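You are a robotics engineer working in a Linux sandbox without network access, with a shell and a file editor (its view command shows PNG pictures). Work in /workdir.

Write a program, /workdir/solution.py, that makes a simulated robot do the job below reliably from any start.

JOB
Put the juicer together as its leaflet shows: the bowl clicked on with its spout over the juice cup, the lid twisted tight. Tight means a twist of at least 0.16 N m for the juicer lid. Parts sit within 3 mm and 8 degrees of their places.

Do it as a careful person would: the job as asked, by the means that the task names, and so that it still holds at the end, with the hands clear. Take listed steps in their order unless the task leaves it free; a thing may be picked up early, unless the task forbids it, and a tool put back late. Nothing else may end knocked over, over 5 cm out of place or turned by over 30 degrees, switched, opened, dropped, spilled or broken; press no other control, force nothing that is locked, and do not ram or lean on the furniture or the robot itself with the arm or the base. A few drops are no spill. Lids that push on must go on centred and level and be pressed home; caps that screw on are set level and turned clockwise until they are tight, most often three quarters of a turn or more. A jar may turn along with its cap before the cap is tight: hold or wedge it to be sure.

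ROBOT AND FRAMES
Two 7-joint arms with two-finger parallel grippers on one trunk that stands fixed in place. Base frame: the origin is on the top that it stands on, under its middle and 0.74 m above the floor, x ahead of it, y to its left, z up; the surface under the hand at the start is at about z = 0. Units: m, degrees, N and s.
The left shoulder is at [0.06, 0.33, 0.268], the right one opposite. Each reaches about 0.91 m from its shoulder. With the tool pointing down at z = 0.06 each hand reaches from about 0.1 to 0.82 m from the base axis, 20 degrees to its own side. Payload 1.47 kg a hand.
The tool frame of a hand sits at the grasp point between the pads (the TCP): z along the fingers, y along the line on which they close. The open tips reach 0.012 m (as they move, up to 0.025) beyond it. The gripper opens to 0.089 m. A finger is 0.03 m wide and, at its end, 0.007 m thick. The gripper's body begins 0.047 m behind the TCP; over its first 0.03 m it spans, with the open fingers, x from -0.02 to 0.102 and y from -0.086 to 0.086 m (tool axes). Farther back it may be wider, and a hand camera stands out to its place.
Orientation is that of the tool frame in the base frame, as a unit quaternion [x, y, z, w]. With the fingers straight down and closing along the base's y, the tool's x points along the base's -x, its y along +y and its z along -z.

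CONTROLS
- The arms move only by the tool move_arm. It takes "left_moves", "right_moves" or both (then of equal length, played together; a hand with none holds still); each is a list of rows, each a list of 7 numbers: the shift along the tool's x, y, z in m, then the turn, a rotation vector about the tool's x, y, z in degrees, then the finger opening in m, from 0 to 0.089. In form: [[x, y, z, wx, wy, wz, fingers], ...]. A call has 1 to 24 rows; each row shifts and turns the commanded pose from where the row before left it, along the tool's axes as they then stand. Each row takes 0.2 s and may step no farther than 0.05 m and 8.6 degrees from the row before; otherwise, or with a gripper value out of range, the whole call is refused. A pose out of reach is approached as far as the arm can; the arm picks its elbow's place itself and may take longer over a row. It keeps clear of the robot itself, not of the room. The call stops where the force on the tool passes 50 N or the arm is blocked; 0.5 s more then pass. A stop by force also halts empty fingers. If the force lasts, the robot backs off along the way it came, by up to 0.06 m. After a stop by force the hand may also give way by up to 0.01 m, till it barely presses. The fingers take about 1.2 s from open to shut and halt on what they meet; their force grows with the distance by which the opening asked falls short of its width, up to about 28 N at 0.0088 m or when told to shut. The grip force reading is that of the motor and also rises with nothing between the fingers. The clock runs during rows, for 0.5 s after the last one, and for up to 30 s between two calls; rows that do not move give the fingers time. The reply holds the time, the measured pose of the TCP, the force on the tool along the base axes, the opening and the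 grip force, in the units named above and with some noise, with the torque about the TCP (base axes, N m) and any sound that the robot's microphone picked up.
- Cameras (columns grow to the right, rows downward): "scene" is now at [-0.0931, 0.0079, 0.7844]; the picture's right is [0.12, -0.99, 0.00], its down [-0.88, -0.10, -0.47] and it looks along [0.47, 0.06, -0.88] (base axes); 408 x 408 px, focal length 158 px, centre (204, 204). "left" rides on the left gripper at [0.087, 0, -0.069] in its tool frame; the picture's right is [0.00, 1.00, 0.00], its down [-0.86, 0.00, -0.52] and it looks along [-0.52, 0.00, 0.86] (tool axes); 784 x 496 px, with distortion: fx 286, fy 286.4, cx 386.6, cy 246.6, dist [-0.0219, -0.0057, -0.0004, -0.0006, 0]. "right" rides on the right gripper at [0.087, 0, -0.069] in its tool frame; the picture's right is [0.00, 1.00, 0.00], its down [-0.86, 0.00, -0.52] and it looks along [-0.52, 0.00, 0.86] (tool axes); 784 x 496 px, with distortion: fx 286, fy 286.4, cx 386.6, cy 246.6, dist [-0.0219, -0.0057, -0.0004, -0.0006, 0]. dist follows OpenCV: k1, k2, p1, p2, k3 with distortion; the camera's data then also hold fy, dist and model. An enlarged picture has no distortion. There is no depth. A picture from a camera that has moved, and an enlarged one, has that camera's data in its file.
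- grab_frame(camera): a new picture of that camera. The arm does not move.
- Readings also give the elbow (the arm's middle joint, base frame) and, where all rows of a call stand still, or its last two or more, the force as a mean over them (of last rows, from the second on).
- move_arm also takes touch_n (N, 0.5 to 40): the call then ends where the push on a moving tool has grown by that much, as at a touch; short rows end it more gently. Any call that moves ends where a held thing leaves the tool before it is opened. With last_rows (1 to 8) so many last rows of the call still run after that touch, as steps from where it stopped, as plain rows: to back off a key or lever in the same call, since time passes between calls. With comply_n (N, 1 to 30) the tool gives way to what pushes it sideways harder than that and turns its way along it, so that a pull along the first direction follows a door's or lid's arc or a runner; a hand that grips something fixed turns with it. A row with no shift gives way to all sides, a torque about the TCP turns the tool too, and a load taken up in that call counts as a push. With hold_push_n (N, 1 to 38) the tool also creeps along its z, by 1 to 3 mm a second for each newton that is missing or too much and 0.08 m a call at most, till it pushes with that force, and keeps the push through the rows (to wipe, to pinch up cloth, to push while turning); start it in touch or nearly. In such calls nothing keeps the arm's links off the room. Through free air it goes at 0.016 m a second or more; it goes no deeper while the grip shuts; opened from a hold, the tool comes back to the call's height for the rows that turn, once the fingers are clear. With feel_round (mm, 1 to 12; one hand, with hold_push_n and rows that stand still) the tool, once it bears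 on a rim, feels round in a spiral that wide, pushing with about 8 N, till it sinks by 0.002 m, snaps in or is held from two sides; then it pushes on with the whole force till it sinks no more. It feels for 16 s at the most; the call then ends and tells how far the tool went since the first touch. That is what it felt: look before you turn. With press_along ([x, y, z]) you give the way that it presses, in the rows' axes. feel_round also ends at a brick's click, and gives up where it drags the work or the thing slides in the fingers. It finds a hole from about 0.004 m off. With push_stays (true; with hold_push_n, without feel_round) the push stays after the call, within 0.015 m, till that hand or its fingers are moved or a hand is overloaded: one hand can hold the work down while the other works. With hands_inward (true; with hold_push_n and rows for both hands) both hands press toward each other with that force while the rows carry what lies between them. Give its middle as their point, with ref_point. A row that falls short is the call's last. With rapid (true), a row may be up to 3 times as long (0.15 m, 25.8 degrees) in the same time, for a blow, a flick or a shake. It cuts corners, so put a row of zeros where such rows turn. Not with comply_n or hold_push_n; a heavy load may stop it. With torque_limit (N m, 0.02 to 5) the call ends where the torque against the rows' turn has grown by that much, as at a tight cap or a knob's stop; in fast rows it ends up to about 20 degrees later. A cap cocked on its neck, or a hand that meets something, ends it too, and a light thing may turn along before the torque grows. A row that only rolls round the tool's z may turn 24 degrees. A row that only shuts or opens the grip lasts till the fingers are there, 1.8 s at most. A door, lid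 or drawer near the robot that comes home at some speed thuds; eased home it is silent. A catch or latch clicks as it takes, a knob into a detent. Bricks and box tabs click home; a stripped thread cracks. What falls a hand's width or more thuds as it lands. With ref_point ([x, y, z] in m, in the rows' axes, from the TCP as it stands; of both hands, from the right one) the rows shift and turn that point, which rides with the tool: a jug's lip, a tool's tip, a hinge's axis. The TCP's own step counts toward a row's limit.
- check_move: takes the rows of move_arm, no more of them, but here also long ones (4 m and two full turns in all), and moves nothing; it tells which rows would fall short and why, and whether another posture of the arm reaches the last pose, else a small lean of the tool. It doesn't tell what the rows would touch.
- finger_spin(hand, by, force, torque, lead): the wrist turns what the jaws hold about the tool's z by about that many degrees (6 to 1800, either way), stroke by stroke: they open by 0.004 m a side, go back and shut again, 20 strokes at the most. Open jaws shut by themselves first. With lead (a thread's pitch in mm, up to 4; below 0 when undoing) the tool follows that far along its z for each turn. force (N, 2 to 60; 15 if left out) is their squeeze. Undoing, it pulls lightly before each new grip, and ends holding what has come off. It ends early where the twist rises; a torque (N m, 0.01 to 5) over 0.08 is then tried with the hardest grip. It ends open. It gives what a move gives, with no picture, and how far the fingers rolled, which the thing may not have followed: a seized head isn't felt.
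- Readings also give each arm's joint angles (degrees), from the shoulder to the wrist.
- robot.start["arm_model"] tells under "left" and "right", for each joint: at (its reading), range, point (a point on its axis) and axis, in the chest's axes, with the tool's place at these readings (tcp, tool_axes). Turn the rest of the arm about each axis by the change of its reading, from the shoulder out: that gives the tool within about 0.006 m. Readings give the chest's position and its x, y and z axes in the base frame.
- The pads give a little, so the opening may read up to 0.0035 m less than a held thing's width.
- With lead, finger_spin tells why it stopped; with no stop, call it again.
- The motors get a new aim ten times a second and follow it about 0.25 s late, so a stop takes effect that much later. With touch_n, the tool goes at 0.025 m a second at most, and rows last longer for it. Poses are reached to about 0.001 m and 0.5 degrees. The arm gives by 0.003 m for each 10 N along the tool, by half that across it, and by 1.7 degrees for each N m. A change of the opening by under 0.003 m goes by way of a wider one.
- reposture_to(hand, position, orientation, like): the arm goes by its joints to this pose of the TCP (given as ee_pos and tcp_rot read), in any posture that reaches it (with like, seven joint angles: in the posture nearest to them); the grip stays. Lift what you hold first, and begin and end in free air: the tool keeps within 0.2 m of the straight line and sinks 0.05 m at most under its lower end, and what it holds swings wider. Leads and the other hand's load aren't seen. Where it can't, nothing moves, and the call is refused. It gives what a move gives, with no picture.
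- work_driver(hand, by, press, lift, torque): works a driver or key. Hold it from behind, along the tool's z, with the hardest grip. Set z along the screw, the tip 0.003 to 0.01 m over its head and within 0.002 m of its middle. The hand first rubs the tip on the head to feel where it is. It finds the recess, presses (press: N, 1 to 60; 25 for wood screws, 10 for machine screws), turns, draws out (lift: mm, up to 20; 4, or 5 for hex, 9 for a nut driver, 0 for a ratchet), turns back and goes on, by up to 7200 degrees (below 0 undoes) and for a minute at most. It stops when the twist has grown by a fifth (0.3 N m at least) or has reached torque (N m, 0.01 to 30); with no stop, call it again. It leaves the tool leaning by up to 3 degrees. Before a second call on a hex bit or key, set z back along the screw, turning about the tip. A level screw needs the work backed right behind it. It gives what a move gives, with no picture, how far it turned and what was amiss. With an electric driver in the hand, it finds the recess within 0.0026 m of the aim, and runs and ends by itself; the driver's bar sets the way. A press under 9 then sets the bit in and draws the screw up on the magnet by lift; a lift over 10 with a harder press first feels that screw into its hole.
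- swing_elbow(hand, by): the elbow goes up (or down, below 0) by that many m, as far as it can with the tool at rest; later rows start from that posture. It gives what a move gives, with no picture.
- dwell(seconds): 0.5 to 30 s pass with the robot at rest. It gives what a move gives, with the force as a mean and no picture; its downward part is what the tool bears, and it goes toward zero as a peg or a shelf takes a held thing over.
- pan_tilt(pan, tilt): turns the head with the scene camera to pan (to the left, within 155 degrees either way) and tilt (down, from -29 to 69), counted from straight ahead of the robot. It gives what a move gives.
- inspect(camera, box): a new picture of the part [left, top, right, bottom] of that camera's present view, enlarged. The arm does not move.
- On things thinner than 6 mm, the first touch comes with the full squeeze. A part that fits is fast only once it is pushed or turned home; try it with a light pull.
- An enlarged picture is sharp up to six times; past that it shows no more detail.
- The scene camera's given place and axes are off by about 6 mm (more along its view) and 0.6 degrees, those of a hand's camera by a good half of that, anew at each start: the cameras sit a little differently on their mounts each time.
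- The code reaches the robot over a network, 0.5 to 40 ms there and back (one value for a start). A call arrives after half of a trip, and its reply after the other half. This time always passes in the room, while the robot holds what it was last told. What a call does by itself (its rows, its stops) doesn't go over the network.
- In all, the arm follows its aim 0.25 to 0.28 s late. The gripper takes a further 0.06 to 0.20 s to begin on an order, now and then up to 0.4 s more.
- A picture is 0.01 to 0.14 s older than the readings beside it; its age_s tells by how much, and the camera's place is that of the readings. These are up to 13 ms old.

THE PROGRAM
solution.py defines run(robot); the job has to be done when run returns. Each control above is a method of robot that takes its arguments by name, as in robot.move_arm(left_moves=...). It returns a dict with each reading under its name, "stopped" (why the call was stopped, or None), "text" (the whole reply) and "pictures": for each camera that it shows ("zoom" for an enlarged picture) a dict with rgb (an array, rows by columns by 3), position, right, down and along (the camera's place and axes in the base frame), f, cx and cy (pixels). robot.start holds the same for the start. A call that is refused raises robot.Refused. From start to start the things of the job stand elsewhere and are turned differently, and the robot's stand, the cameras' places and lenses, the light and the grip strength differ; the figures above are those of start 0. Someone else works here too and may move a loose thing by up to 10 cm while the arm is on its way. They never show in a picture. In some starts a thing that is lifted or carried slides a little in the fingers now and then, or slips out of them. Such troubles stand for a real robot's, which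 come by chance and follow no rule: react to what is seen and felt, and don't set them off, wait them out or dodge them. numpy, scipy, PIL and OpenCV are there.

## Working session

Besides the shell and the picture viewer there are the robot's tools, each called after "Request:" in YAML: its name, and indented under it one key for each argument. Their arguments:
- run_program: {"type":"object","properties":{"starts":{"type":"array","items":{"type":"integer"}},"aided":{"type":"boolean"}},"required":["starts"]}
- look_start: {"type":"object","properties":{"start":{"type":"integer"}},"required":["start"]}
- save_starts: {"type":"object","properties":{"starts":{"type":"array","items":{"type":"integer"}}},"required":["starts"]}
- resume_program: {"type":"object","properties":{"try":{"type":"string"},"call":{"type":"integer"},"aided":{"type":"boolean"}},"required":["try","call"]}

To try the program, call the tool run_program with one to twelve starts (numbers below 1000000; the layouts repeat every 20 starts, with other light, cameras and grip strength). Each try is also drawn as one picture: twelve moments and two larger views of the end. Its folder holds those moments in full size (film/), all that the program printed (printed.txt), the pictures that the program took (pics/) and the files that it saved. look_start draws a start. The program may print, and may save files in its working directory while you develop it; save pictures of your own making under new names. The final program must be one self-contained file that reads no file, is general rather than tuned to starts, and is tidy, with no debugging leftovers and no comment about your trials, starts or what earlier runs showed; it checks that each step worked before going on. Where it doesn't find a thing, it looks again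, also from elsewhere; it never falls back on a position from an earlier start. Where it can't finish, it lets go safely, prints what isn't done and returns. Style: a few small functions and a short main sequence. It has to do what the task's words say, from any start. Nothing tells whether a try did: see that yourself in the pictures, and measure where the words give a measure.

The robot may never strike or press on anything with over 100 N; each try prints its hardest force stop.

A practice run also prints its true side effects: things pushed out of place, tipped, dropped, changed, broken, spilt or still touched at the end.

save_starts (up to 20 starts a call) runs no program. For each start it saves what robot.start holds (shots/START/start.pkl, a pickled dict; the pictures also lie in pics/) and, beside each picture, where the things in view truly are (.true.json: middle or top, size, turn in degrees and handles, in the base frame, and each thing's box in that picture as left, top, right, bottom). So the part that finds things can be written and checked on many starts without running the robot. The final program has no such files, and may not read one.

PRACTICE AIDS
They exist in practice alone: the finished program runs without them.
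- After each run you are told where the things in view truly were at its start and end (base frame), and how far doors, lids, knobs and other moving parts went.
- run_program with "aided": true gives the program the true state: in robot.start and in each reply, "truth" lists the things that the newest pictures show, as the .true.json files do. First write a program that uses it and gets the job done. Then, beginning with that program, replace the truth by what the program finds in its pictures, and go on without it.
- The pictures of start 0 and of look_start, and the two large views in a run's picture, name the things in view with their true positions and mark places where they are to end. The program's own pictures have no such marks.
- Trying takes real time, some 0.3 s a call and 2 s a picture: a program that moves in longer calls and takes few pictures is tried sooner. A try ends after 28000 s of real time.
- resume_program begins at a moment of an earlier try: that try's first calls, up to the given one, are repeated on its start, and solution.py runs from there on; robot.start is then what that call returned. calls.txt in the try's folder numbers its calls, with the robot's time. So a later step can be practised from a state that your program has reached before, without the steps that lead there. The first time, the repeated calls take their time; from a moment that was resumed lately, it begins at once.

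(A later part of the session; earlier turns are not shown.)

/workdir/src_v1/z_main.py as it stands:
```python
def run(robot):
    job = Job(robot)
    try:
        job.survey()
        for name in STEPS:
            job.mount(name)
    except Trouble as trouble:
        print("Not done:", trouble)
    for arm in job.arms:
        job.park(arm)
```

```bash
cd /workdir; cat src/f_job.py src/z_main.py
```

```text
# ---------------------------------------------------------------- where everything is

LOOKOUTS = [(0.43, 0.38, 8), (0.30, 0.2, 8), (0.33, 0.5, -10)]      # x, distance from the middle, lean in degrees
STANDING = (0.007, 0.007, 0.002, 1e-4, 1e-4, 0.1)       # how far a thing may be off: three shifts, three turns
ASKEW = (0.007, 0.007, 0.003, 0.05, 0.05, 0.1)
GRIPPED = (0.004, 1e-4, 0.005, 0.001, 0.15, 0.001)
PINCHED = (0.004, 0.0005, 0.005, 0.025, 0.15, 0.05)
GUIDING = (0.003, 0.003, 0.001, 0.003, 0.003, 0.02)
SEATED = (0.002, 0.002, 0.003, 0.08, 0.08, 0.05)


class Scene:
    """Keeps track of the things with the cameras."""

    def __init__(self, robot):
        self.robot, self.sounds = robot, []
        self.arms = [Arm(robot, side, self.sounds) for side in SHOULDERS]
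        self.things, self.mounted, self.flat_spots = {}, [], []
        self.sides, self.tight = (0.0, 0.0), False

    @property
    def clicked(self):
        """Whether the bowl has been heard to snap on, and not to pop off since."""
        heard = " ".join(self.sounds)
        return heard.rfind("snap") > heard.rfind("pop")

    def room(self, *without):
        return Room({name: pose for name, pose in self.things.items() if name not in without}, self.sides)

    def seat(self, name):
        return self.things[BASE] @ pose_of(*STEPS[name].seat)

    @property
    def guide(self):
        """The uppermost part that shows where the juicer's axis is."""
        return next((name for name in (LID, BOWL) if name in self.mounted), BASE)

    def place(self, name, pose):
        """Notes where a thing is; the juicer goes with its guide."""
        if name == self.guide:
            heading = yaw_of(self.things[BASE] if name == LID else pose)
            self.things[BASE] = pose_of(*(pose @ pose_of(z=SHAPES[name].height))[:2, 3]) @ spin(heading)
            self.things.update({part: self.seat(part) for part in self.mounted})
        else:
            self.things[name] = pose
        for _, y, radius, _ in posts(name, pose):
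            self.sides = min(self.sides[0], y - radius - 0.04), max(self.sides[1], y + radius + 0.04)

    def park(self, arm, lookout=LOOKOUTS[0]):
        x, aside, angle = lookout
        goal = pose_of(x, 0.08 + aside * np.sign(arm.shoulder[1]), CRUISE_HEIGHT) @ spin(np.pi) @ DOWN @ lean(angle * DEG)
        if gap(arm.pose, goal) > 0.02:
            arm.travel(goal, self.room())

    def make_way(self, arm):
        self.park(next(other for other in self.arms if other is not arm))

    def overview(self, lookout):
        """Pictures of the table from the head and from both hands."""
        for arm in self.arms:
            self.park(arm)
        half = min(203, int(0.7 * self.robot.start["pictures"]["scene"]["f"]))
        views = [View(self.robot.inspect(camera="scene", box=[204 - half] * 2 + [204 + half] * 2)["pictures"]["zoom"])]
        for arm in self.arms:
            views[0].cover(arm.shoulder + grid(*[[-0.06, 0.06]] * 2, [-0.26, 0.3]))
            with suppress(Mishap):
                self.park(arm, lookout)
            views.append(arm.picture([110, 0, 674, 357]))
            self.park(arm)
        return views

    def find(self, name, views, reach):
        """The pose and score of a thing where it was (reach 0), within reach of there, or anywhere (reach None)."""
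        shape, known = SHAPES[name], self.things.get(name)
        if known is None and reach is not None:
            return None, 0.0
        if reach == 0:
            return search(shape, views, jittered(shape, np.tile(known, (100, 1, 1)), 0.004 * np.array(FLAT)), FLAT)
        if name == LEAFLET:
            return find_leaflet(views)
        area = TABLE if reach is None else (known[:2, 3], (reach, reach))
        if name == self.guide:
            return search(shape, views, strewn(pose_of(z=STEPS[name].seat[2] if name in STEPS else 0), *area, 40000), FLAT)
        return find_loose(name, views, area)

    def recognise(self, name, views, reach, least):
        """Notes where a thing is if it shows well enough, and hides it from the search for the others."""
        pose, value = self.find(name, views, reach)
        if value < least:
            return False
        if reach != 0 or gap(pose, self.things[name]) > 0.008:
            self.place(name, pose)
        for part in [BASE, *self.mounted] if name == self.guide else [name]:
            for view in views:
                view.cover(apply(self.things[part], hull(part)), 0.005)
        return True

    def survey(self, needed):
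        """Finds the things anew, looking from other places too while a needed one is missing."""
        wanted = [self.guide if name == BASE else name for name in SEARCH_ORDER if name not in self.mounted]
        missing = set(needed)
        for lookout in LOOKOUTS:
            views, unseen = self.overview(lookout), wanted
            for reach, least in ((0, SURE_SCORE), (0.17, FAIR_SCORE), (None, FAIR_SCORE), (0.17, LEAST_SCORE)):
                unseen = [name for name in unseen if not self.recognise(name, views, reach, least)]
            missing &= set(unseen)
            if not missing:
                return
        raise Trouble(f"the {' and the '.join(missing)} cannot be found")

    def sight(self, arm, name):
        """Measures a loose thing from close by; gives the view and the pose."""
        known = self.things[name]
        shape = crown(name) if known[2, 3] > 0.09 else SHAPES[name]
        view = arm.look(apply(known, hull(name)), 0.02)
        pose, share = measure(name, shape, view, known, ASKEW)
        if tilt_of(pose) < 6 * DEG:
            level, level_share = fit(shape, view, raised(upright(pose), pose[2, 3]), STANDING)
            if level_share > share - 0.1:
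                pose = level
        if name in (CUP, CAGE):
            other, other_share = fit(shape, view, pose @ pose_of(z=shape.height) @ DOWN, ASKEW)
            if other_share > share + 0.05:
                pose, share = other, other_share
        if share < LEAST_SHARE:
            raise Mishap(f"the {name} is not where it was")
        return view, pose

    def calibrate(self, arm):
        """Looks at the base from four sides, to learn where it is and how the hand's camera sits."""
        self.make_way(arm)
        out = self.things[BASE][:2, 3] - arm.shoulder[:2]
        sightings = []
        for wrist, height, aside in ((-100, 0.29, 0.04), (-35, 0.21, -0.03), (35, 0.29, -0.04), (100, 0.21, 0.03)):
            goals = (pose_of(*(arm.shoulder[:2] + np.outer(np.linspace(1, 0.7, 16), out)).T, height)
                     @ spin(np.arctan2(out[1], out[0]) + np.pi + wrist * DEG) @ DOWN @ pose_of(y=aside))
            arm.travel(goals[arm.reaches(goals).argmax()], self.room())
            sightings.append(self.sight(arm, BASE))
        mount, pose, share = calibrate(*zip(*sightings))
        if share < 0.45:
            raise Mishap("the views of the base do not agree")
        arm.mount = mount
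        self.place(BASE, pose)

    def get_bearings(self):
        for arm in self.arms:
            arm.move(raised(arm.pose, 0.4 - arm.pose[2, 3]))
        self.robot.pan_tilt(pan=8, tilt=55)
        self.survey(SHAPES)
        self.flat_spots = [self.things[name][:2, 3] for name in STEPS]
        for arm in self.arms:
            for _ in range(4):
                with suppress(Mishap):
                    self.calibrate(arm)
                    break
                self.survey([BASE])
            else:
                raise Trouble("the base cannot be measured")

    def see_load(self, arm, *others):
        """Measures how the part sits in the fingers; gives the view, which also shows the other points."""
        name, expected = arm.load, arm.load_pose
        view = arm.look(np.vstack([apply(expected, hull(name)), *others]), 0.012)
        pads = arm.pose @ pose_of(z=tip_reach(arm.site.width) - 0.008)
        pose, share = measure(name, SHAPES[name], view, expected, PINCHED if arm.site.wall else GRIPPED, pads)
        if share < 0.4:
            raise Mishap(f"the {name} cannot be made out in the fingers")
        arm.grip = inv(pose) @ arm.pose
        return view

    def see_juicer(self, view, reach):
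        """Measures the juicer's axis in a view; tells whether it showed."""
        shape, known = SHAPES[self.guide], self.things[self.guide]
        seeds = pose_of(*RANDOM.normal(0, reach, (2, 300))) @ known
        shifted = seeds[edge_score(shape, view, seeds, 0.001).argmax()]
        pose, share = max((fit(shape, view, pose, GUIDING) for pose in (known, shifted)), key=lambda found: found[1])
        if share > 0.3:
            self.place(self.guide, pose)
        return share > 0.3

    def see_on_juicer(self, arm, name):
        """Looks for a part in or on the juicer; gives its pose, or None."""
        shape, seat = crown(name), self.seat(name)
        above = raised(seat, SHAPES[name].height + 0.07) @ TURNS @ DOWN
        if gap(arm.pose, above[0]) > 0.06 or arm.pose[2, 3] < above[0, 2, 3] - 0.04:
            arm.travel(above[abs(arm.wrist(above) - arm.wrist(arm.pose)).argmin()], self.room())
        view = arm.look(apply(seat, hull(name)), 0.025)
        if name not in (CUP, BOWL, LID):
            self.see_juicer(view, 0.001)
            seat = self.seat(name)
        pose, share = measure(name, shape, view, seat, SEATED, pivot(seat, shape.height))
        if name == SIEVE and pose[2, 3] < seat[2, 3] + 0.012:
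            pose = leaning_sieve(view, seat)
        return pose if share > LEAST_SHARE else None


# ---------------------------------------------------------------- choosing grips and places

HOVER = 0.03    # how far over the juicer's opening a part is brought
PRESSED = BOWL, LID, PUSHER


def grips(site):
    """Tool poses, in the part's frame, that put the pads on this site."""
    for angle in {sign * degrees * DEG for degrees in site.leans for sign in (1, -1)}:
        corner, inset = (0.015 * np.sin(2 * angle), 0) if site.wall else (0, 0.01 * abs(np.sin(angle)))
        for side in {site.wall, -site.wall}:
            yield pose_of(0, side, site.z) @ DOWN @ lean(angle) @ pose_of(corner, 0, inset - tip_reach(site.width))


def merit(arm, tools, opening, room, headroom):
    """How good tool poses are: within reach, clear of things, upright, and with the wrist far from its stop."""
    merits = np.full(len(tools), -1.0)
    usable = arm.reaches(tools) & arm.reaches(raised(tools, headroom)) & arm.reaches(backed(tools, 0.06))
    if usable.any():
        tools = tools[usable]
        merits[usable] = (np.minimum(room.clearance(tools, hand_points(opening)), 0.03)
                          - 0.004 * (arm.wrist(tools) / WRIST_RANGE) ** 2 - 0.02 * gap(tools, pose_of(*arm.shoulder))
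                          - 0.012 * np.arccos(np.minimum(1, -tools[:, 2, 2])))
    return merits


def best_seat(scene, arm, name, site, grip):
    """The merit of putting a part in with this grip, and its pose at the lowest point."""
    step = STEPS[name]
    poses = raised(scene.seat(name), step.rest - step.seat[2]) @ (TURNS[:1] if name == BOWL else TURNS)
    room = scene.room(name, *([] if name == BOWL else scene.mounted))
    merits = merit(arm, poses @ grip, site.opening, room, step.top + HOVER - step.rest)
    if name == LID:
        merits += 0.01 * arm.wrist(poses @ grip)
    usable = site is step.sites[0] and grip[2, 2] < -np.cos(22 * DEG)
    return merits.max() if usable else -1.0, poses[merits.argmax()]


def free_spots(scene, name):
    """Level places for a part: on the bare table before the leaflet, or where a part has stood."""
    bare = apply(scene.things[LEAFLET], grid(np.arange(-0.36, -0.14, 0.035), span(0.14, 0.035), [0]))[:, :2]
    spots = np.vstack([bare[bare[:, 0] > 0.17], scene.flat_spots])
    space = scene.room(name).beside(np.c_[spots, 0 * spots[:, 0]]).min(1) - np.hypot(*hull(name).T[:2]).max()
    return spots[space > min(0.025, space.max() - 0.005)]


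def best_spot(scene, arm, name, site, grip, tilt):
    """The merit of setting a part down with this grip and this tilt of its axis, and its pose there."""
    rolls = resting(name, tilt) @ TURNS
    stance = rolls[(rolls @ grip)[:, 2, 2].argmin()] if tilt else rolls[0]
    poses = (pose_of(*free_spots(scene, name).T)[:, None] @ TURNS[::2] @ stance).reshape(-1, 4, 4)
    merits = merit(arm, poses @ grip, site.opening, scene.room(name), 0.05) - 0.03 * gap(poses, scene.seat(name))
    return merits.max(), poses[merits.argmax()]


def table_tilts(name):
    """The tilts at which a part may be let go on the table: upright, so that it rights itself, or lying."""
    shape = SHAPES[name]
    return 0.0, 0.35 * np.arctan2(min(ring[0] for ring in shape.rings if ring[0] > 0.015), shape.height / 2), shape.lying


def options(scene, name, failed):
    """For each arm and way to hold a part as it lies, the best grip: (merit, arm, site, grip)."""
    room = scene.room(name)
    for arm in scene.arms:
        for site in STEPS[name].sites:
            for grip in grips(site):
                tools = scene.things[name] @ TURNS @ grip
                merits = merit(arm, tools, site.opening, room, 0.05)
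                for tool in failed:
                    merits -= 0.02 * (abs(tools - tool).max((1, 2)) < 0.3)
                if name == BOWL:
                    pinch = (TURNS @ grip)[:, :2, 3]
                    merits[pinch[:, 0] > 0.6 * np.linalg.norm(pinch, axis=1)] = -1.0
                every = name == BOWL and site is STEPS[name].sites[0]
                for index in range(len(TURNS)) if every else [merits.argmax()]:
                    if merits[index] > -0.035:
                        yield merits[index], arm, site, TURNS[index] @ grip


def plan(scene, name, failed):
    """The arm, site and grip that bring a part furthest: into the juicer, else upright, else onto its side."""
    picks = list(options(scene, name, failed))
    for tilt in (None, *table_tilts(name)):
        plans = []
        for pick, *choice in picks:
            put, pose = best_seat(scene, choice[0], name, *choice[1:]) if tilt is None else best_spot(scene, choice[0], name, *choice[1:], tilt)
            if put > -0.035:
                plans.append((min(pick, put) + 0.2 * (pick + put), choice, pose))
        for _, (arm, site, grip), pose in sorted(plans, key=lambda one: -one[0])[:12]:
            if arm.confirms(scene.things[name] @ grip, raised(pose, 0.03) @ grip):
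                return arm, site, grip
    raise Trouble(f"no hand can take the {name} where it lies")


# ---------------------------------------------------------------- handling the parts

def pick(scene, arm, name, site, grip):
    """Takes hold of a part and lifts it off."""
    scene.make_way(arm)
    arm.opening, arm.site = site.opening, site
    known = scene.things[name]
    arm.travel(backed(known @ grip, 0.07), scene.room())
    _, pose = scene.sight(arm, name)
    scene.place(name, pose)
    if abs(pose - known)[:3].max() > 0.35:
        raise Mishap(f"the {name} lies otherwise than it seemed")
    goal = pose @ grip
    arm.move(backed(goal, 0.07))
    arm.move(backed(goal, 0.035))
    if arm.move(goal, step=0.008, touch_n=5):
        raise Mishap(f"the fingers met something at the {name}")
    arm.fingers(0.0)
    if not arm.holds():
        raise Mishap(f"the fingers missed the {name}")
    arm.load, arm.grip = name, grip


def put_down(scene, arm):
    """Sets the held part on the table, upright if the grip allows it."""
    name = arm.load
    for tilt in table_tilts(name):
        value, pose = best_spot(scene, arm, name, arm.site, arm.grip, tilt)
        if value > -0.04:
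            break
    else:
        raise Trouble(f"there is no place to set the {name} down")
    arm.travel(raised(pose, 0.03) @ arm.grip, scene.room(name))
    with suppress(Mishap):
        scene.see_load(arm)
    arm.move(raised(pose, 0.02) @ arm.grip)
    arm.move(raised(pose, -0.008) @ arm.grip, step=0.003, touch_n=3)
    scene.place(name, arm.load_pose)
    arm.let_go()


def lower(scene, arm):
    """Carries the held part over its seat and feels it in; tells whether it got all the way down."""
    name, step = arm.load, STEPS[arm.load]
    turn = pose_of(turn=turn_of(inv(scene.seat(name)) @ best_seat(scene, arm, name, arm.site, arm.grip)[1]))

    def aim(height, aside=(0, 0)):
        return pose_of(*aside, height - step.seat[2]) @ scene.seat(name) @ turn @ arm.grip

    arm.travel(aim(step.top + HOVER), scene.room(name))
    for height, reach in ((step.top + 0.008, 0.006), (step.gate + 0.005, 0.001)):
        view = scene.see_load(arm, apply(raised(scene.seat(name), step.top - step.seat[2]), hull(name) * [1.2, 1.2, 0]))
        if best_seat(scene, arm, name, arm.site, arm.grip)[0] < -0.04:
            raise Mishap(f"the {name} has swung in the fingers")
        if name not in (BOWL, CAGE):
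            view.cover(apply(arm.load_pose, hull(name)))
        scene.see_juicer(view, reach)
        if arm.move(aim(max(arm.load_pose[2, 3], step.top + 0.008)), aim(height), step=0.006, touch_n=4):
            return False
    through = max(step.gate - 0.007, step.rest + 0.002)
    for aside in RANDOM.normal(size=(4, 2)) * [[0], [0], [0.0007], [0.0007]]:
        if not arm.move(aim(through, aside), step=0.0015, touch_n=2.5) or arm.load_pose[2, 3] < through + 0.003:
            break
        arm.move(aim(step.gate + 0.004, aside))
    else:
        return False
    arm.move(aim(step.rest + (0.002 if name in PRESSED else -0.008), aside), step=0.003, touch_n=4)
    return arm.load_pose[2, 3] < step.rest + 0.006


def click(scene, arm):
    """Bears down on the held part until the bowl is heard to snap on."""
    for force in (9, 14, 20):
        if not scene.clicked:
            arm.press(force)
    if not scene.clicked:
        raise Mishap("the bowl does not click")


def tighten(scene, arm):
    """Turns the lid clockwise, with a fresh grip where the wrist runs out, until it is tight."""
    for _ in range(4):
        twist = 0.0
        while arm.wrist(arm.pose) > -WRIST_RANGE:
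            click(scene, arm)
            arm.press(5, arm.load_pose @ spin(-(12 if twist < 0.09 else 4) * DEG) @ arm.grip)
            twist = arm.read("wrist_torque")[2]
            if twist > 0.3:
                scene.tight = True
                return
        arm.load = None
        arm.fingers(arm.site.opening)
        arm.move(*arm.load_pose @ TURNS[1:19] @ arm.grip)
        arm.fingers(0.0)
        arm.load = LID
    raise Trouble("the lid does not get tight")


def is_seated(scene, name, pose):
    middle = pose_of(z=SHAPES[name].height / 2)
    error = inv(scene.seat(name) @ middle) @ pose @ middle
    return (np.hypot(*error[:2, 3]) < (0.0022 if name == CUP else 0.003) and abs(error[2, 3]) < 0.006
            and tilt_of(error) < 4.5 * DEG and (name != BOWL or abs(yaw_of(error)) < 5 * DEG))


def deliver(scene, arm):
    """Puts the held part into the juicer, or sets it down for a better grip."""
    name = arm.load
    if not is_seated(scene, name, arm.load_pose):
        arm.move(raised(arm.pose, 0.02), step=0.02)
        if best_seat(scene, arm, name, arm.site, arm.grip)[0] < -0.04:
            return put_down(scene, arm)
        if not any(lower(scene, arm) for _ in range(4)):
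            raise Mishap(f"the {name} does not go in")
    if name in PRESSED:
        arm.press(4)
        click(scene, arm)
    if name == LID:
        tighten(scene, arm)
    arm.let_go()


def nudge(scene, arm, name, pose):
    """Helps a basket that hangs askew in the bowl into place with the shut fingers."""
    heading = np.arctan2(pose[1, 2], pose[0, 2])
    frame = pose_of(*scene.seat(name)[:3, 3]) @ spin(heading)
    if name == SIEVE and pose[2, 3] < frame[2, 3] + 0.012:
        way = frame @ pose_of(np.array([0, 0, 0.017, 0]), 0, np.array([0.1, 0.038, 0.038, 0.038]))
    else:
        rim = apply(inv(frame) @ pose_of(*pose[:3, 3]) @ spin(heading) @ lean(tilt_of(pose)), np.array([[-0.044, 0, 0.076]]))[0]
        way = frame @ pose_of(rim[0], 0, np.array([rim[2] + 0.02, 0.076]))
    way = min((way @ spin(turn) @ DOWN @ pose_of(z=-tip_reach(0)) for turn in (0, np.pi)), key=lambda way: abs(arm.wrist(way[0])))
    arm.opening = 0.0
    arm.travel(way[0], scene.room())
    for goal in way[1:]:
        arm.move(goal, step=0.005, touch_n=4)
    arm.opening = arm.site.opening
    arm.move(way[0])


def check(scene, arm, name):
    """Looks at a part that was let go over the juicer; gives its pose there, or None."""
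    for _ in range(4):
        pose = scene.see_on_juicer(arm, name)
        if pose is None or name not in (CAGE, SIEVE) or is_seated(scene, name, pose) or tilt_of(pose) > 25 * DEG:
            break
        nudge(scene, arm, name, pose)
    return pose


def mount(scene, name):
    """Brings one part into its place, wherever it stands or falls on the way."""
    failed = []
    for _ in range(12):
        arm, site, grip = plan(scene, name, failed)
        failed.append(scene.things[name] @ grip)
        try:
            pick(scene, arm, name, site, grip)
            failed.pop()
            try:
                deliver(scene, arm)
            except Mishap as mishap:
                if not arm.load:
                    raise
                print(f"{mishap}; setting it down")
                put_down(scene, arm)
        except Mishap as mishap:
            print(f"{mishap}; trying again")
            arm.let_go()
        pose = check(scene, arm, name) if np.linalg.norm((arm.pose - scene.seat(name))[:2, 3]) < 0.1 else None
        if pose is None:
            scene.survey([name])
        elif is_seated(scene, name, pose) and (scene.clicked or name not in PRESSED) and (scene.tight or name != LID):
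            scene.mounted.append(name)
            scene.things[name] = scene.seat(name)
            return
        else:
            scene.things[name] = pose
    raise Trouble(f"the {name} could not be put in")


def withdraw(scene):
    """Sets down whatever is still held and takes both hands clear."""
    for arm in scene.arms:
        with suppress(Mishap, Trouble):
            if arm.load:
                put_down(scene, arm)
            scene.park(arm)


def run(robot):
    scene = Scene(robot)
    try:
        scene.get_bearings()
        for name in STEPS:
            mount(scene, name)
            print(f"the {name} is in place")
    except (Trouble, Mishap, robot.Refused) as trouble:
        print(f"Not done: {', '.join(name for name in STEPS if name not in scene.mounted)}, as {trouble}")
    withdraw(scene)
```

```bash
cd /workdir; cat src/dev.py src/dev2.py; cat lib.sh dev.sh lg.sh sm.sh ov.py; ls runs | tail -20
```

```text
# ================= dev
import pickle, sys, time, traceback
np.set_printoptions(precision=4, suppress=True, linewidth=200)
LOG = []; META = []; TRUTH = {}
def log(*a):
    with open('log.txt', 'a') as f: print(*a, file=f)
def tpose(t):
    a = np.radians(t['yaw']); off = {BOWL: [-0.0185, 0.0235], BASE: [0, 0.0365]}.get(t['name'], [0, 0])
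    return pose_of(*t['centre'][:2], t['foot_top_z'][0]) @ spin(a) @ pose_of(*off)
def fmt(T):
    return '(%.1f %.1f %.1f y%.0f t%.1f)' % (*T[:3, 3] * 1000, yaw_of(T) / DEG, tilt_of(T) / DEG)
def ftr(n):
    t = TRUTH.get(n)
    return 'T(%.1f %.1f %.0f y%.0f t%s)' % (*tpose(t)[:3, 3] * 1000, t['yaw'], t['tilt']) if t else 'T?'
def stack():
    return [f.name for f in traceback.extract_stack() if f.filename == __file__ or 'solution' in f.filename]
class Proxy:
    def __init__(s, r):
        s.r = r; s.start = r.start; s.Refused = r.Refused; s.n = 0; s.last = r.start; s.upd(r.start)
    def upd(s, r):
        for t in r.get('truth') or []:
            if 'yaw' in t:
                o = TRUTH.get(t['name'])
                if o and t['name'] != CTX.get('name') and np.linalg.norm(np.subtract(o['centre'], t['centre'])) > .004 and t['name'] not in CTX.get('mounted', []): log('  MOVED', t['name'], o['centre'], t['centre'], t['tilt'])
                TRUTH[t['name']] = t
    def __getattr__(s, name):
        def call(**k):
            r = getattr(s.r, name)(**k); s.n += 1; s.upd(r)
            st = '>'.join(x for x in stack() if x not in ('run', 'call', 'stack', 'move', 'mount', '<lambda>', 'real_run', 'wrapped', '<genexpr>', 'deliver', 'get_bearings', 'send'))
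            if name in ('move_arm', 'swing_elbow', 'reposture_to'):
                s.last = r
                h = k.get('hand') or ('left' if 'left_moves' in k else 'right')
                T = pose_of(*r[h + '_ee_pos'], Rotation.from_quat(r[h + '_tcp_rot']).as_rotvec())
                J = r[h + '_joint angles']
                log(s.n, '%.0fs' % r['time_s'], h[0], st, fmt(T @ DOWN), 'F', r[h + '_force'], 'Tz', r[h + '_wrist_torque'][2], 'w%.1f' % (r[h + '_grip_width'] * 1000),
                    'J', *np.round(J).astype(int), 'Ez%.2f' % r[h + '_elbow'][2], ('STOP ' + r['stopped'][14:110]) if r['stopped'] else '', ('HEARD %s' % r['heard']) if r.get('heard') else '')
            elif name == 'inspect':
                h = k['camera']; m = dict(n=s.n, stack=st, cam=h, box=k['box'], truth=dict(TRUTH), pic={a: b for a, b in r['pictures']['zoom'].items() if a != 'rgb'}, **CTX)
                if h != 'scene': m.update(tcp=s.last[h + '_ee_pos'], rot=s.last[h + '_tcp_rot'], w=s.last[h + '_grip_width'])
                META.append(m); pickle.dump(META, open('meta.pkl', 'wb'))
                if r.get('heard'): log(s.n, 'HEARD', r['heard'])
            return r
        return call
CTX = {}
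real_run = run
def run(robot):
    try:
        p = Proxy(robot); real_run(p); p.grab_frame(camera='scene'); p.grab_frame(camera='left'); p.grab_frame(camera='right')
        if BASE in TRUTH:
            B = tpose(TRUTH[BASE]); o = []
            for n in STEPS:
                t = TRUTH[n]; d = (tpose(t)[:3, 3] - (B @ pose_of(*STEPS[n].seat))[:3, 3]) * 1000
                o.append('%s %.1f/%.0f t%d%s' % (n[-4:], np.hypot(*d[:2]), d[2], t['tilt'], ' dy%.0f' % (wrap((t['yaw'] - TRUTH[BASE]['yaw']) * DEG) / DEG) if n == BOWL else ''))
            log('END', *o)
    except Exception: log(traceback.format_exc()); print(traceback.format_exc()[-600:])
def wrapm(cls, name, after):
    real = getattr(cls, name) if cls else globals()[name]
    def wrapped(*a, **k):
        t = time.process_time(); SH.clear()
        try: r = real(*a, **k)
        except (Mishap, Trouble) as e:
            log('  FAIL', name, e, SH); raise
        after(r, *a); 
        if time.process_time() - t > 8: log('  SLOW', name, '%.0fs' % (time.process_time() - t))
        return r
    wrapped.__name__ = name
    if cls: setattr(cls, name, wrapped)
    else: globals()[name] = wrapped
SH = []
real_fit = fit
def fit(*a, **k):
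    r = real_fit(*a, **k); SH.append(round(float(r[1]), 2)); return r
def err(n, T):
    t = TRUTH.get(n)
    if not t: return 'T?'
    if n == LEAFLET: return 'd %.0f' % (1000 * np.linalg.norm(T[:2, 3] - t['centre'][:2]))
    if n in (BASE, BOWL): d = T[:3, 3] - tpose(t)[:3, 3]
    else: d = (T @ pose_of(z=SHAPES[n].height / 2))[:3, 3] - t['centre']
    return 'd(%.1f %.1f %.1f)%s%s Tt%s' % (*d * 1000, ' dy%.1f' % (wrap(yaw_of(T) - t['yaw'] * DEG) / DEG) if n in (BASE, BOWL) else '', ' !!' if np.linalg.norm(d) > .003 else '', t['tilt'])
def ctx(name, get):
    real = getattr(Scene, name)
    def wrapped(s, arm, *a):
        n = get(s, arm, *a); CTX.update(name=n, mount=arm.mount.copy(), things=dict(s.things), mounted=list(s.mounted), grip=arm.grip, site=arm.site and vars(arm.site))
        return real(s, arm, *a)
    setattr(Scene, name, wrapped)
ctx('sight', lambda s, arm, n: n); ctx('see_load', lambda s, arm, *a: arm.load); ctx('see_on_juicer', lambda s, arm, n: n)
wrapm(Scene, 'find', lambda r, s, n, v, reach: r[0] is None or (reach == 0 and r[1] > SURE_SCORE) or log('  FIND', n, reach, '%.2f' % r[1], fmt(r[0]), err(n, r[0])))
wrapm(Scene, 'sight', lambda r, s, arm, n: log('  SIGHT', n, fmt(r[1]), err(n, r[1]), SH))
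wrapm(Scene, 'calibrate', lambda r, s, arm: log('  CAL', arm.side, (arm.mount * [1e3, 1e3, 1e3, 57, 57, 57]).round(2), err(BASE, s.things[BASE])))
wrapm(Scene, 'see_load', lambda r, s, arm, *o: log('  LOAD', arm.load, fmt(arm.load_pose), err(arm.load, arm.load_pose), SH, 'slid %.1f' % (1000 * gap(arm.load_pose, arm.pose @ inv(CTX['grip'])))))
wrapm(Scene, 'see_juicer', lambda r, s, v, reach: log('  JUICER', r, err(BASE, s.things[BASE]), SH))
wrapm(Scene, 'see_on_juicer', lambda r, s, arm, n: log('  ON', n, r is not None and (fmt(inv(s.seat(n)) @ r), err(n, r), bool(is_seated(s, n, r))), SH))
wrapm(None, 'plan', lambda r, s, n, f: log('PLAN', n, r[0].side, STEPS[n].sites.index(r[1]), fmt(s.things[n]), 'lean %.0f' % (tilt_of(r[2] @ DOWN) / DEG)))
real_print = print
def print(*a, **k):
    if not k: log('PRINT', *a)
    real_print(*a, **k)
cat src/a_geom.py src/b_parts.py src/c_vision.py src/d_find.py src/e_arm.py src/f_job.py src/z_main.py > core.py
bash lib.sh; cat core.py src/dev.py src/dev2.py > solution.py
sed -E 's/ J [-0-9 ]+Ez[0-9.]+//; s/STOP +[0-9]* \((left|right) hand\): the force on the tool changed.* (HEARD.*)/TOUCH \2/; s/STOP +[0-9]* \((left|right) hand\): the force on the tool changed.*/TOUCH/; s/juicer |juicing |wiper |juice //g' $1/log.txt | cut -c1-${W:-190}
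for d in "$@"; do echo "== $d $(tail -n 3 $d/calls.txt | head -1 | cut -c1-20)"; W=${W:-150} bash lg.sh $d | grep -E "PRINT|FAIL|MOVED|HEARD|STOP|END|Error|SLOW|(LOAD|ON|CAL).*!!|JUICER False|slid ([4-9]|[0-9][0-9])|FIND.*[0-9] 0\.[0-9]+ |nudge" | grep -vE "is in place|nudge>travel" | head -${N:-30}; done
"""ov.py RUN n1,n2,.. [cols] [scale]: overlay of the true pose"""
from data import *
from mont import mont
import sys
run=sys.argv[1]; ns=[int(x) for x in sys.argv[2].split(',')]
out=[]
for m in load(run):
    if m['n'] in ns:
        v=view(m,m.get('mount',np.zeros(6))); n=m.get('name')
        img=cv2.imread(m['file'])
        if len(sys.argv)<=5 and n in m['truth'] and m['truth'][n]['tilt']<2: draw(v,SHAPES[n],tpose(m['truth'][n]),img)
        cv2.putText(img,'%d %s'%(m['n'],n),(3,14),0,.5,(0,255,255)); out.append(img)
mont(out,'v/a.png',int(sys.argv[3]) if len(sys.argv)>3 else 2,float(sys.argv[4]) if len(sys.argv)>4 else 1)
014_start0
015_start2
015_start3
015_start4
015_start5
015_start6
015_start7
015_start8
015_start9
016_start0
017_start2
018_start2
019_start2
020_start2
021_start0
021_start1
021_start3
021_start4
021_start5
021_start6
```

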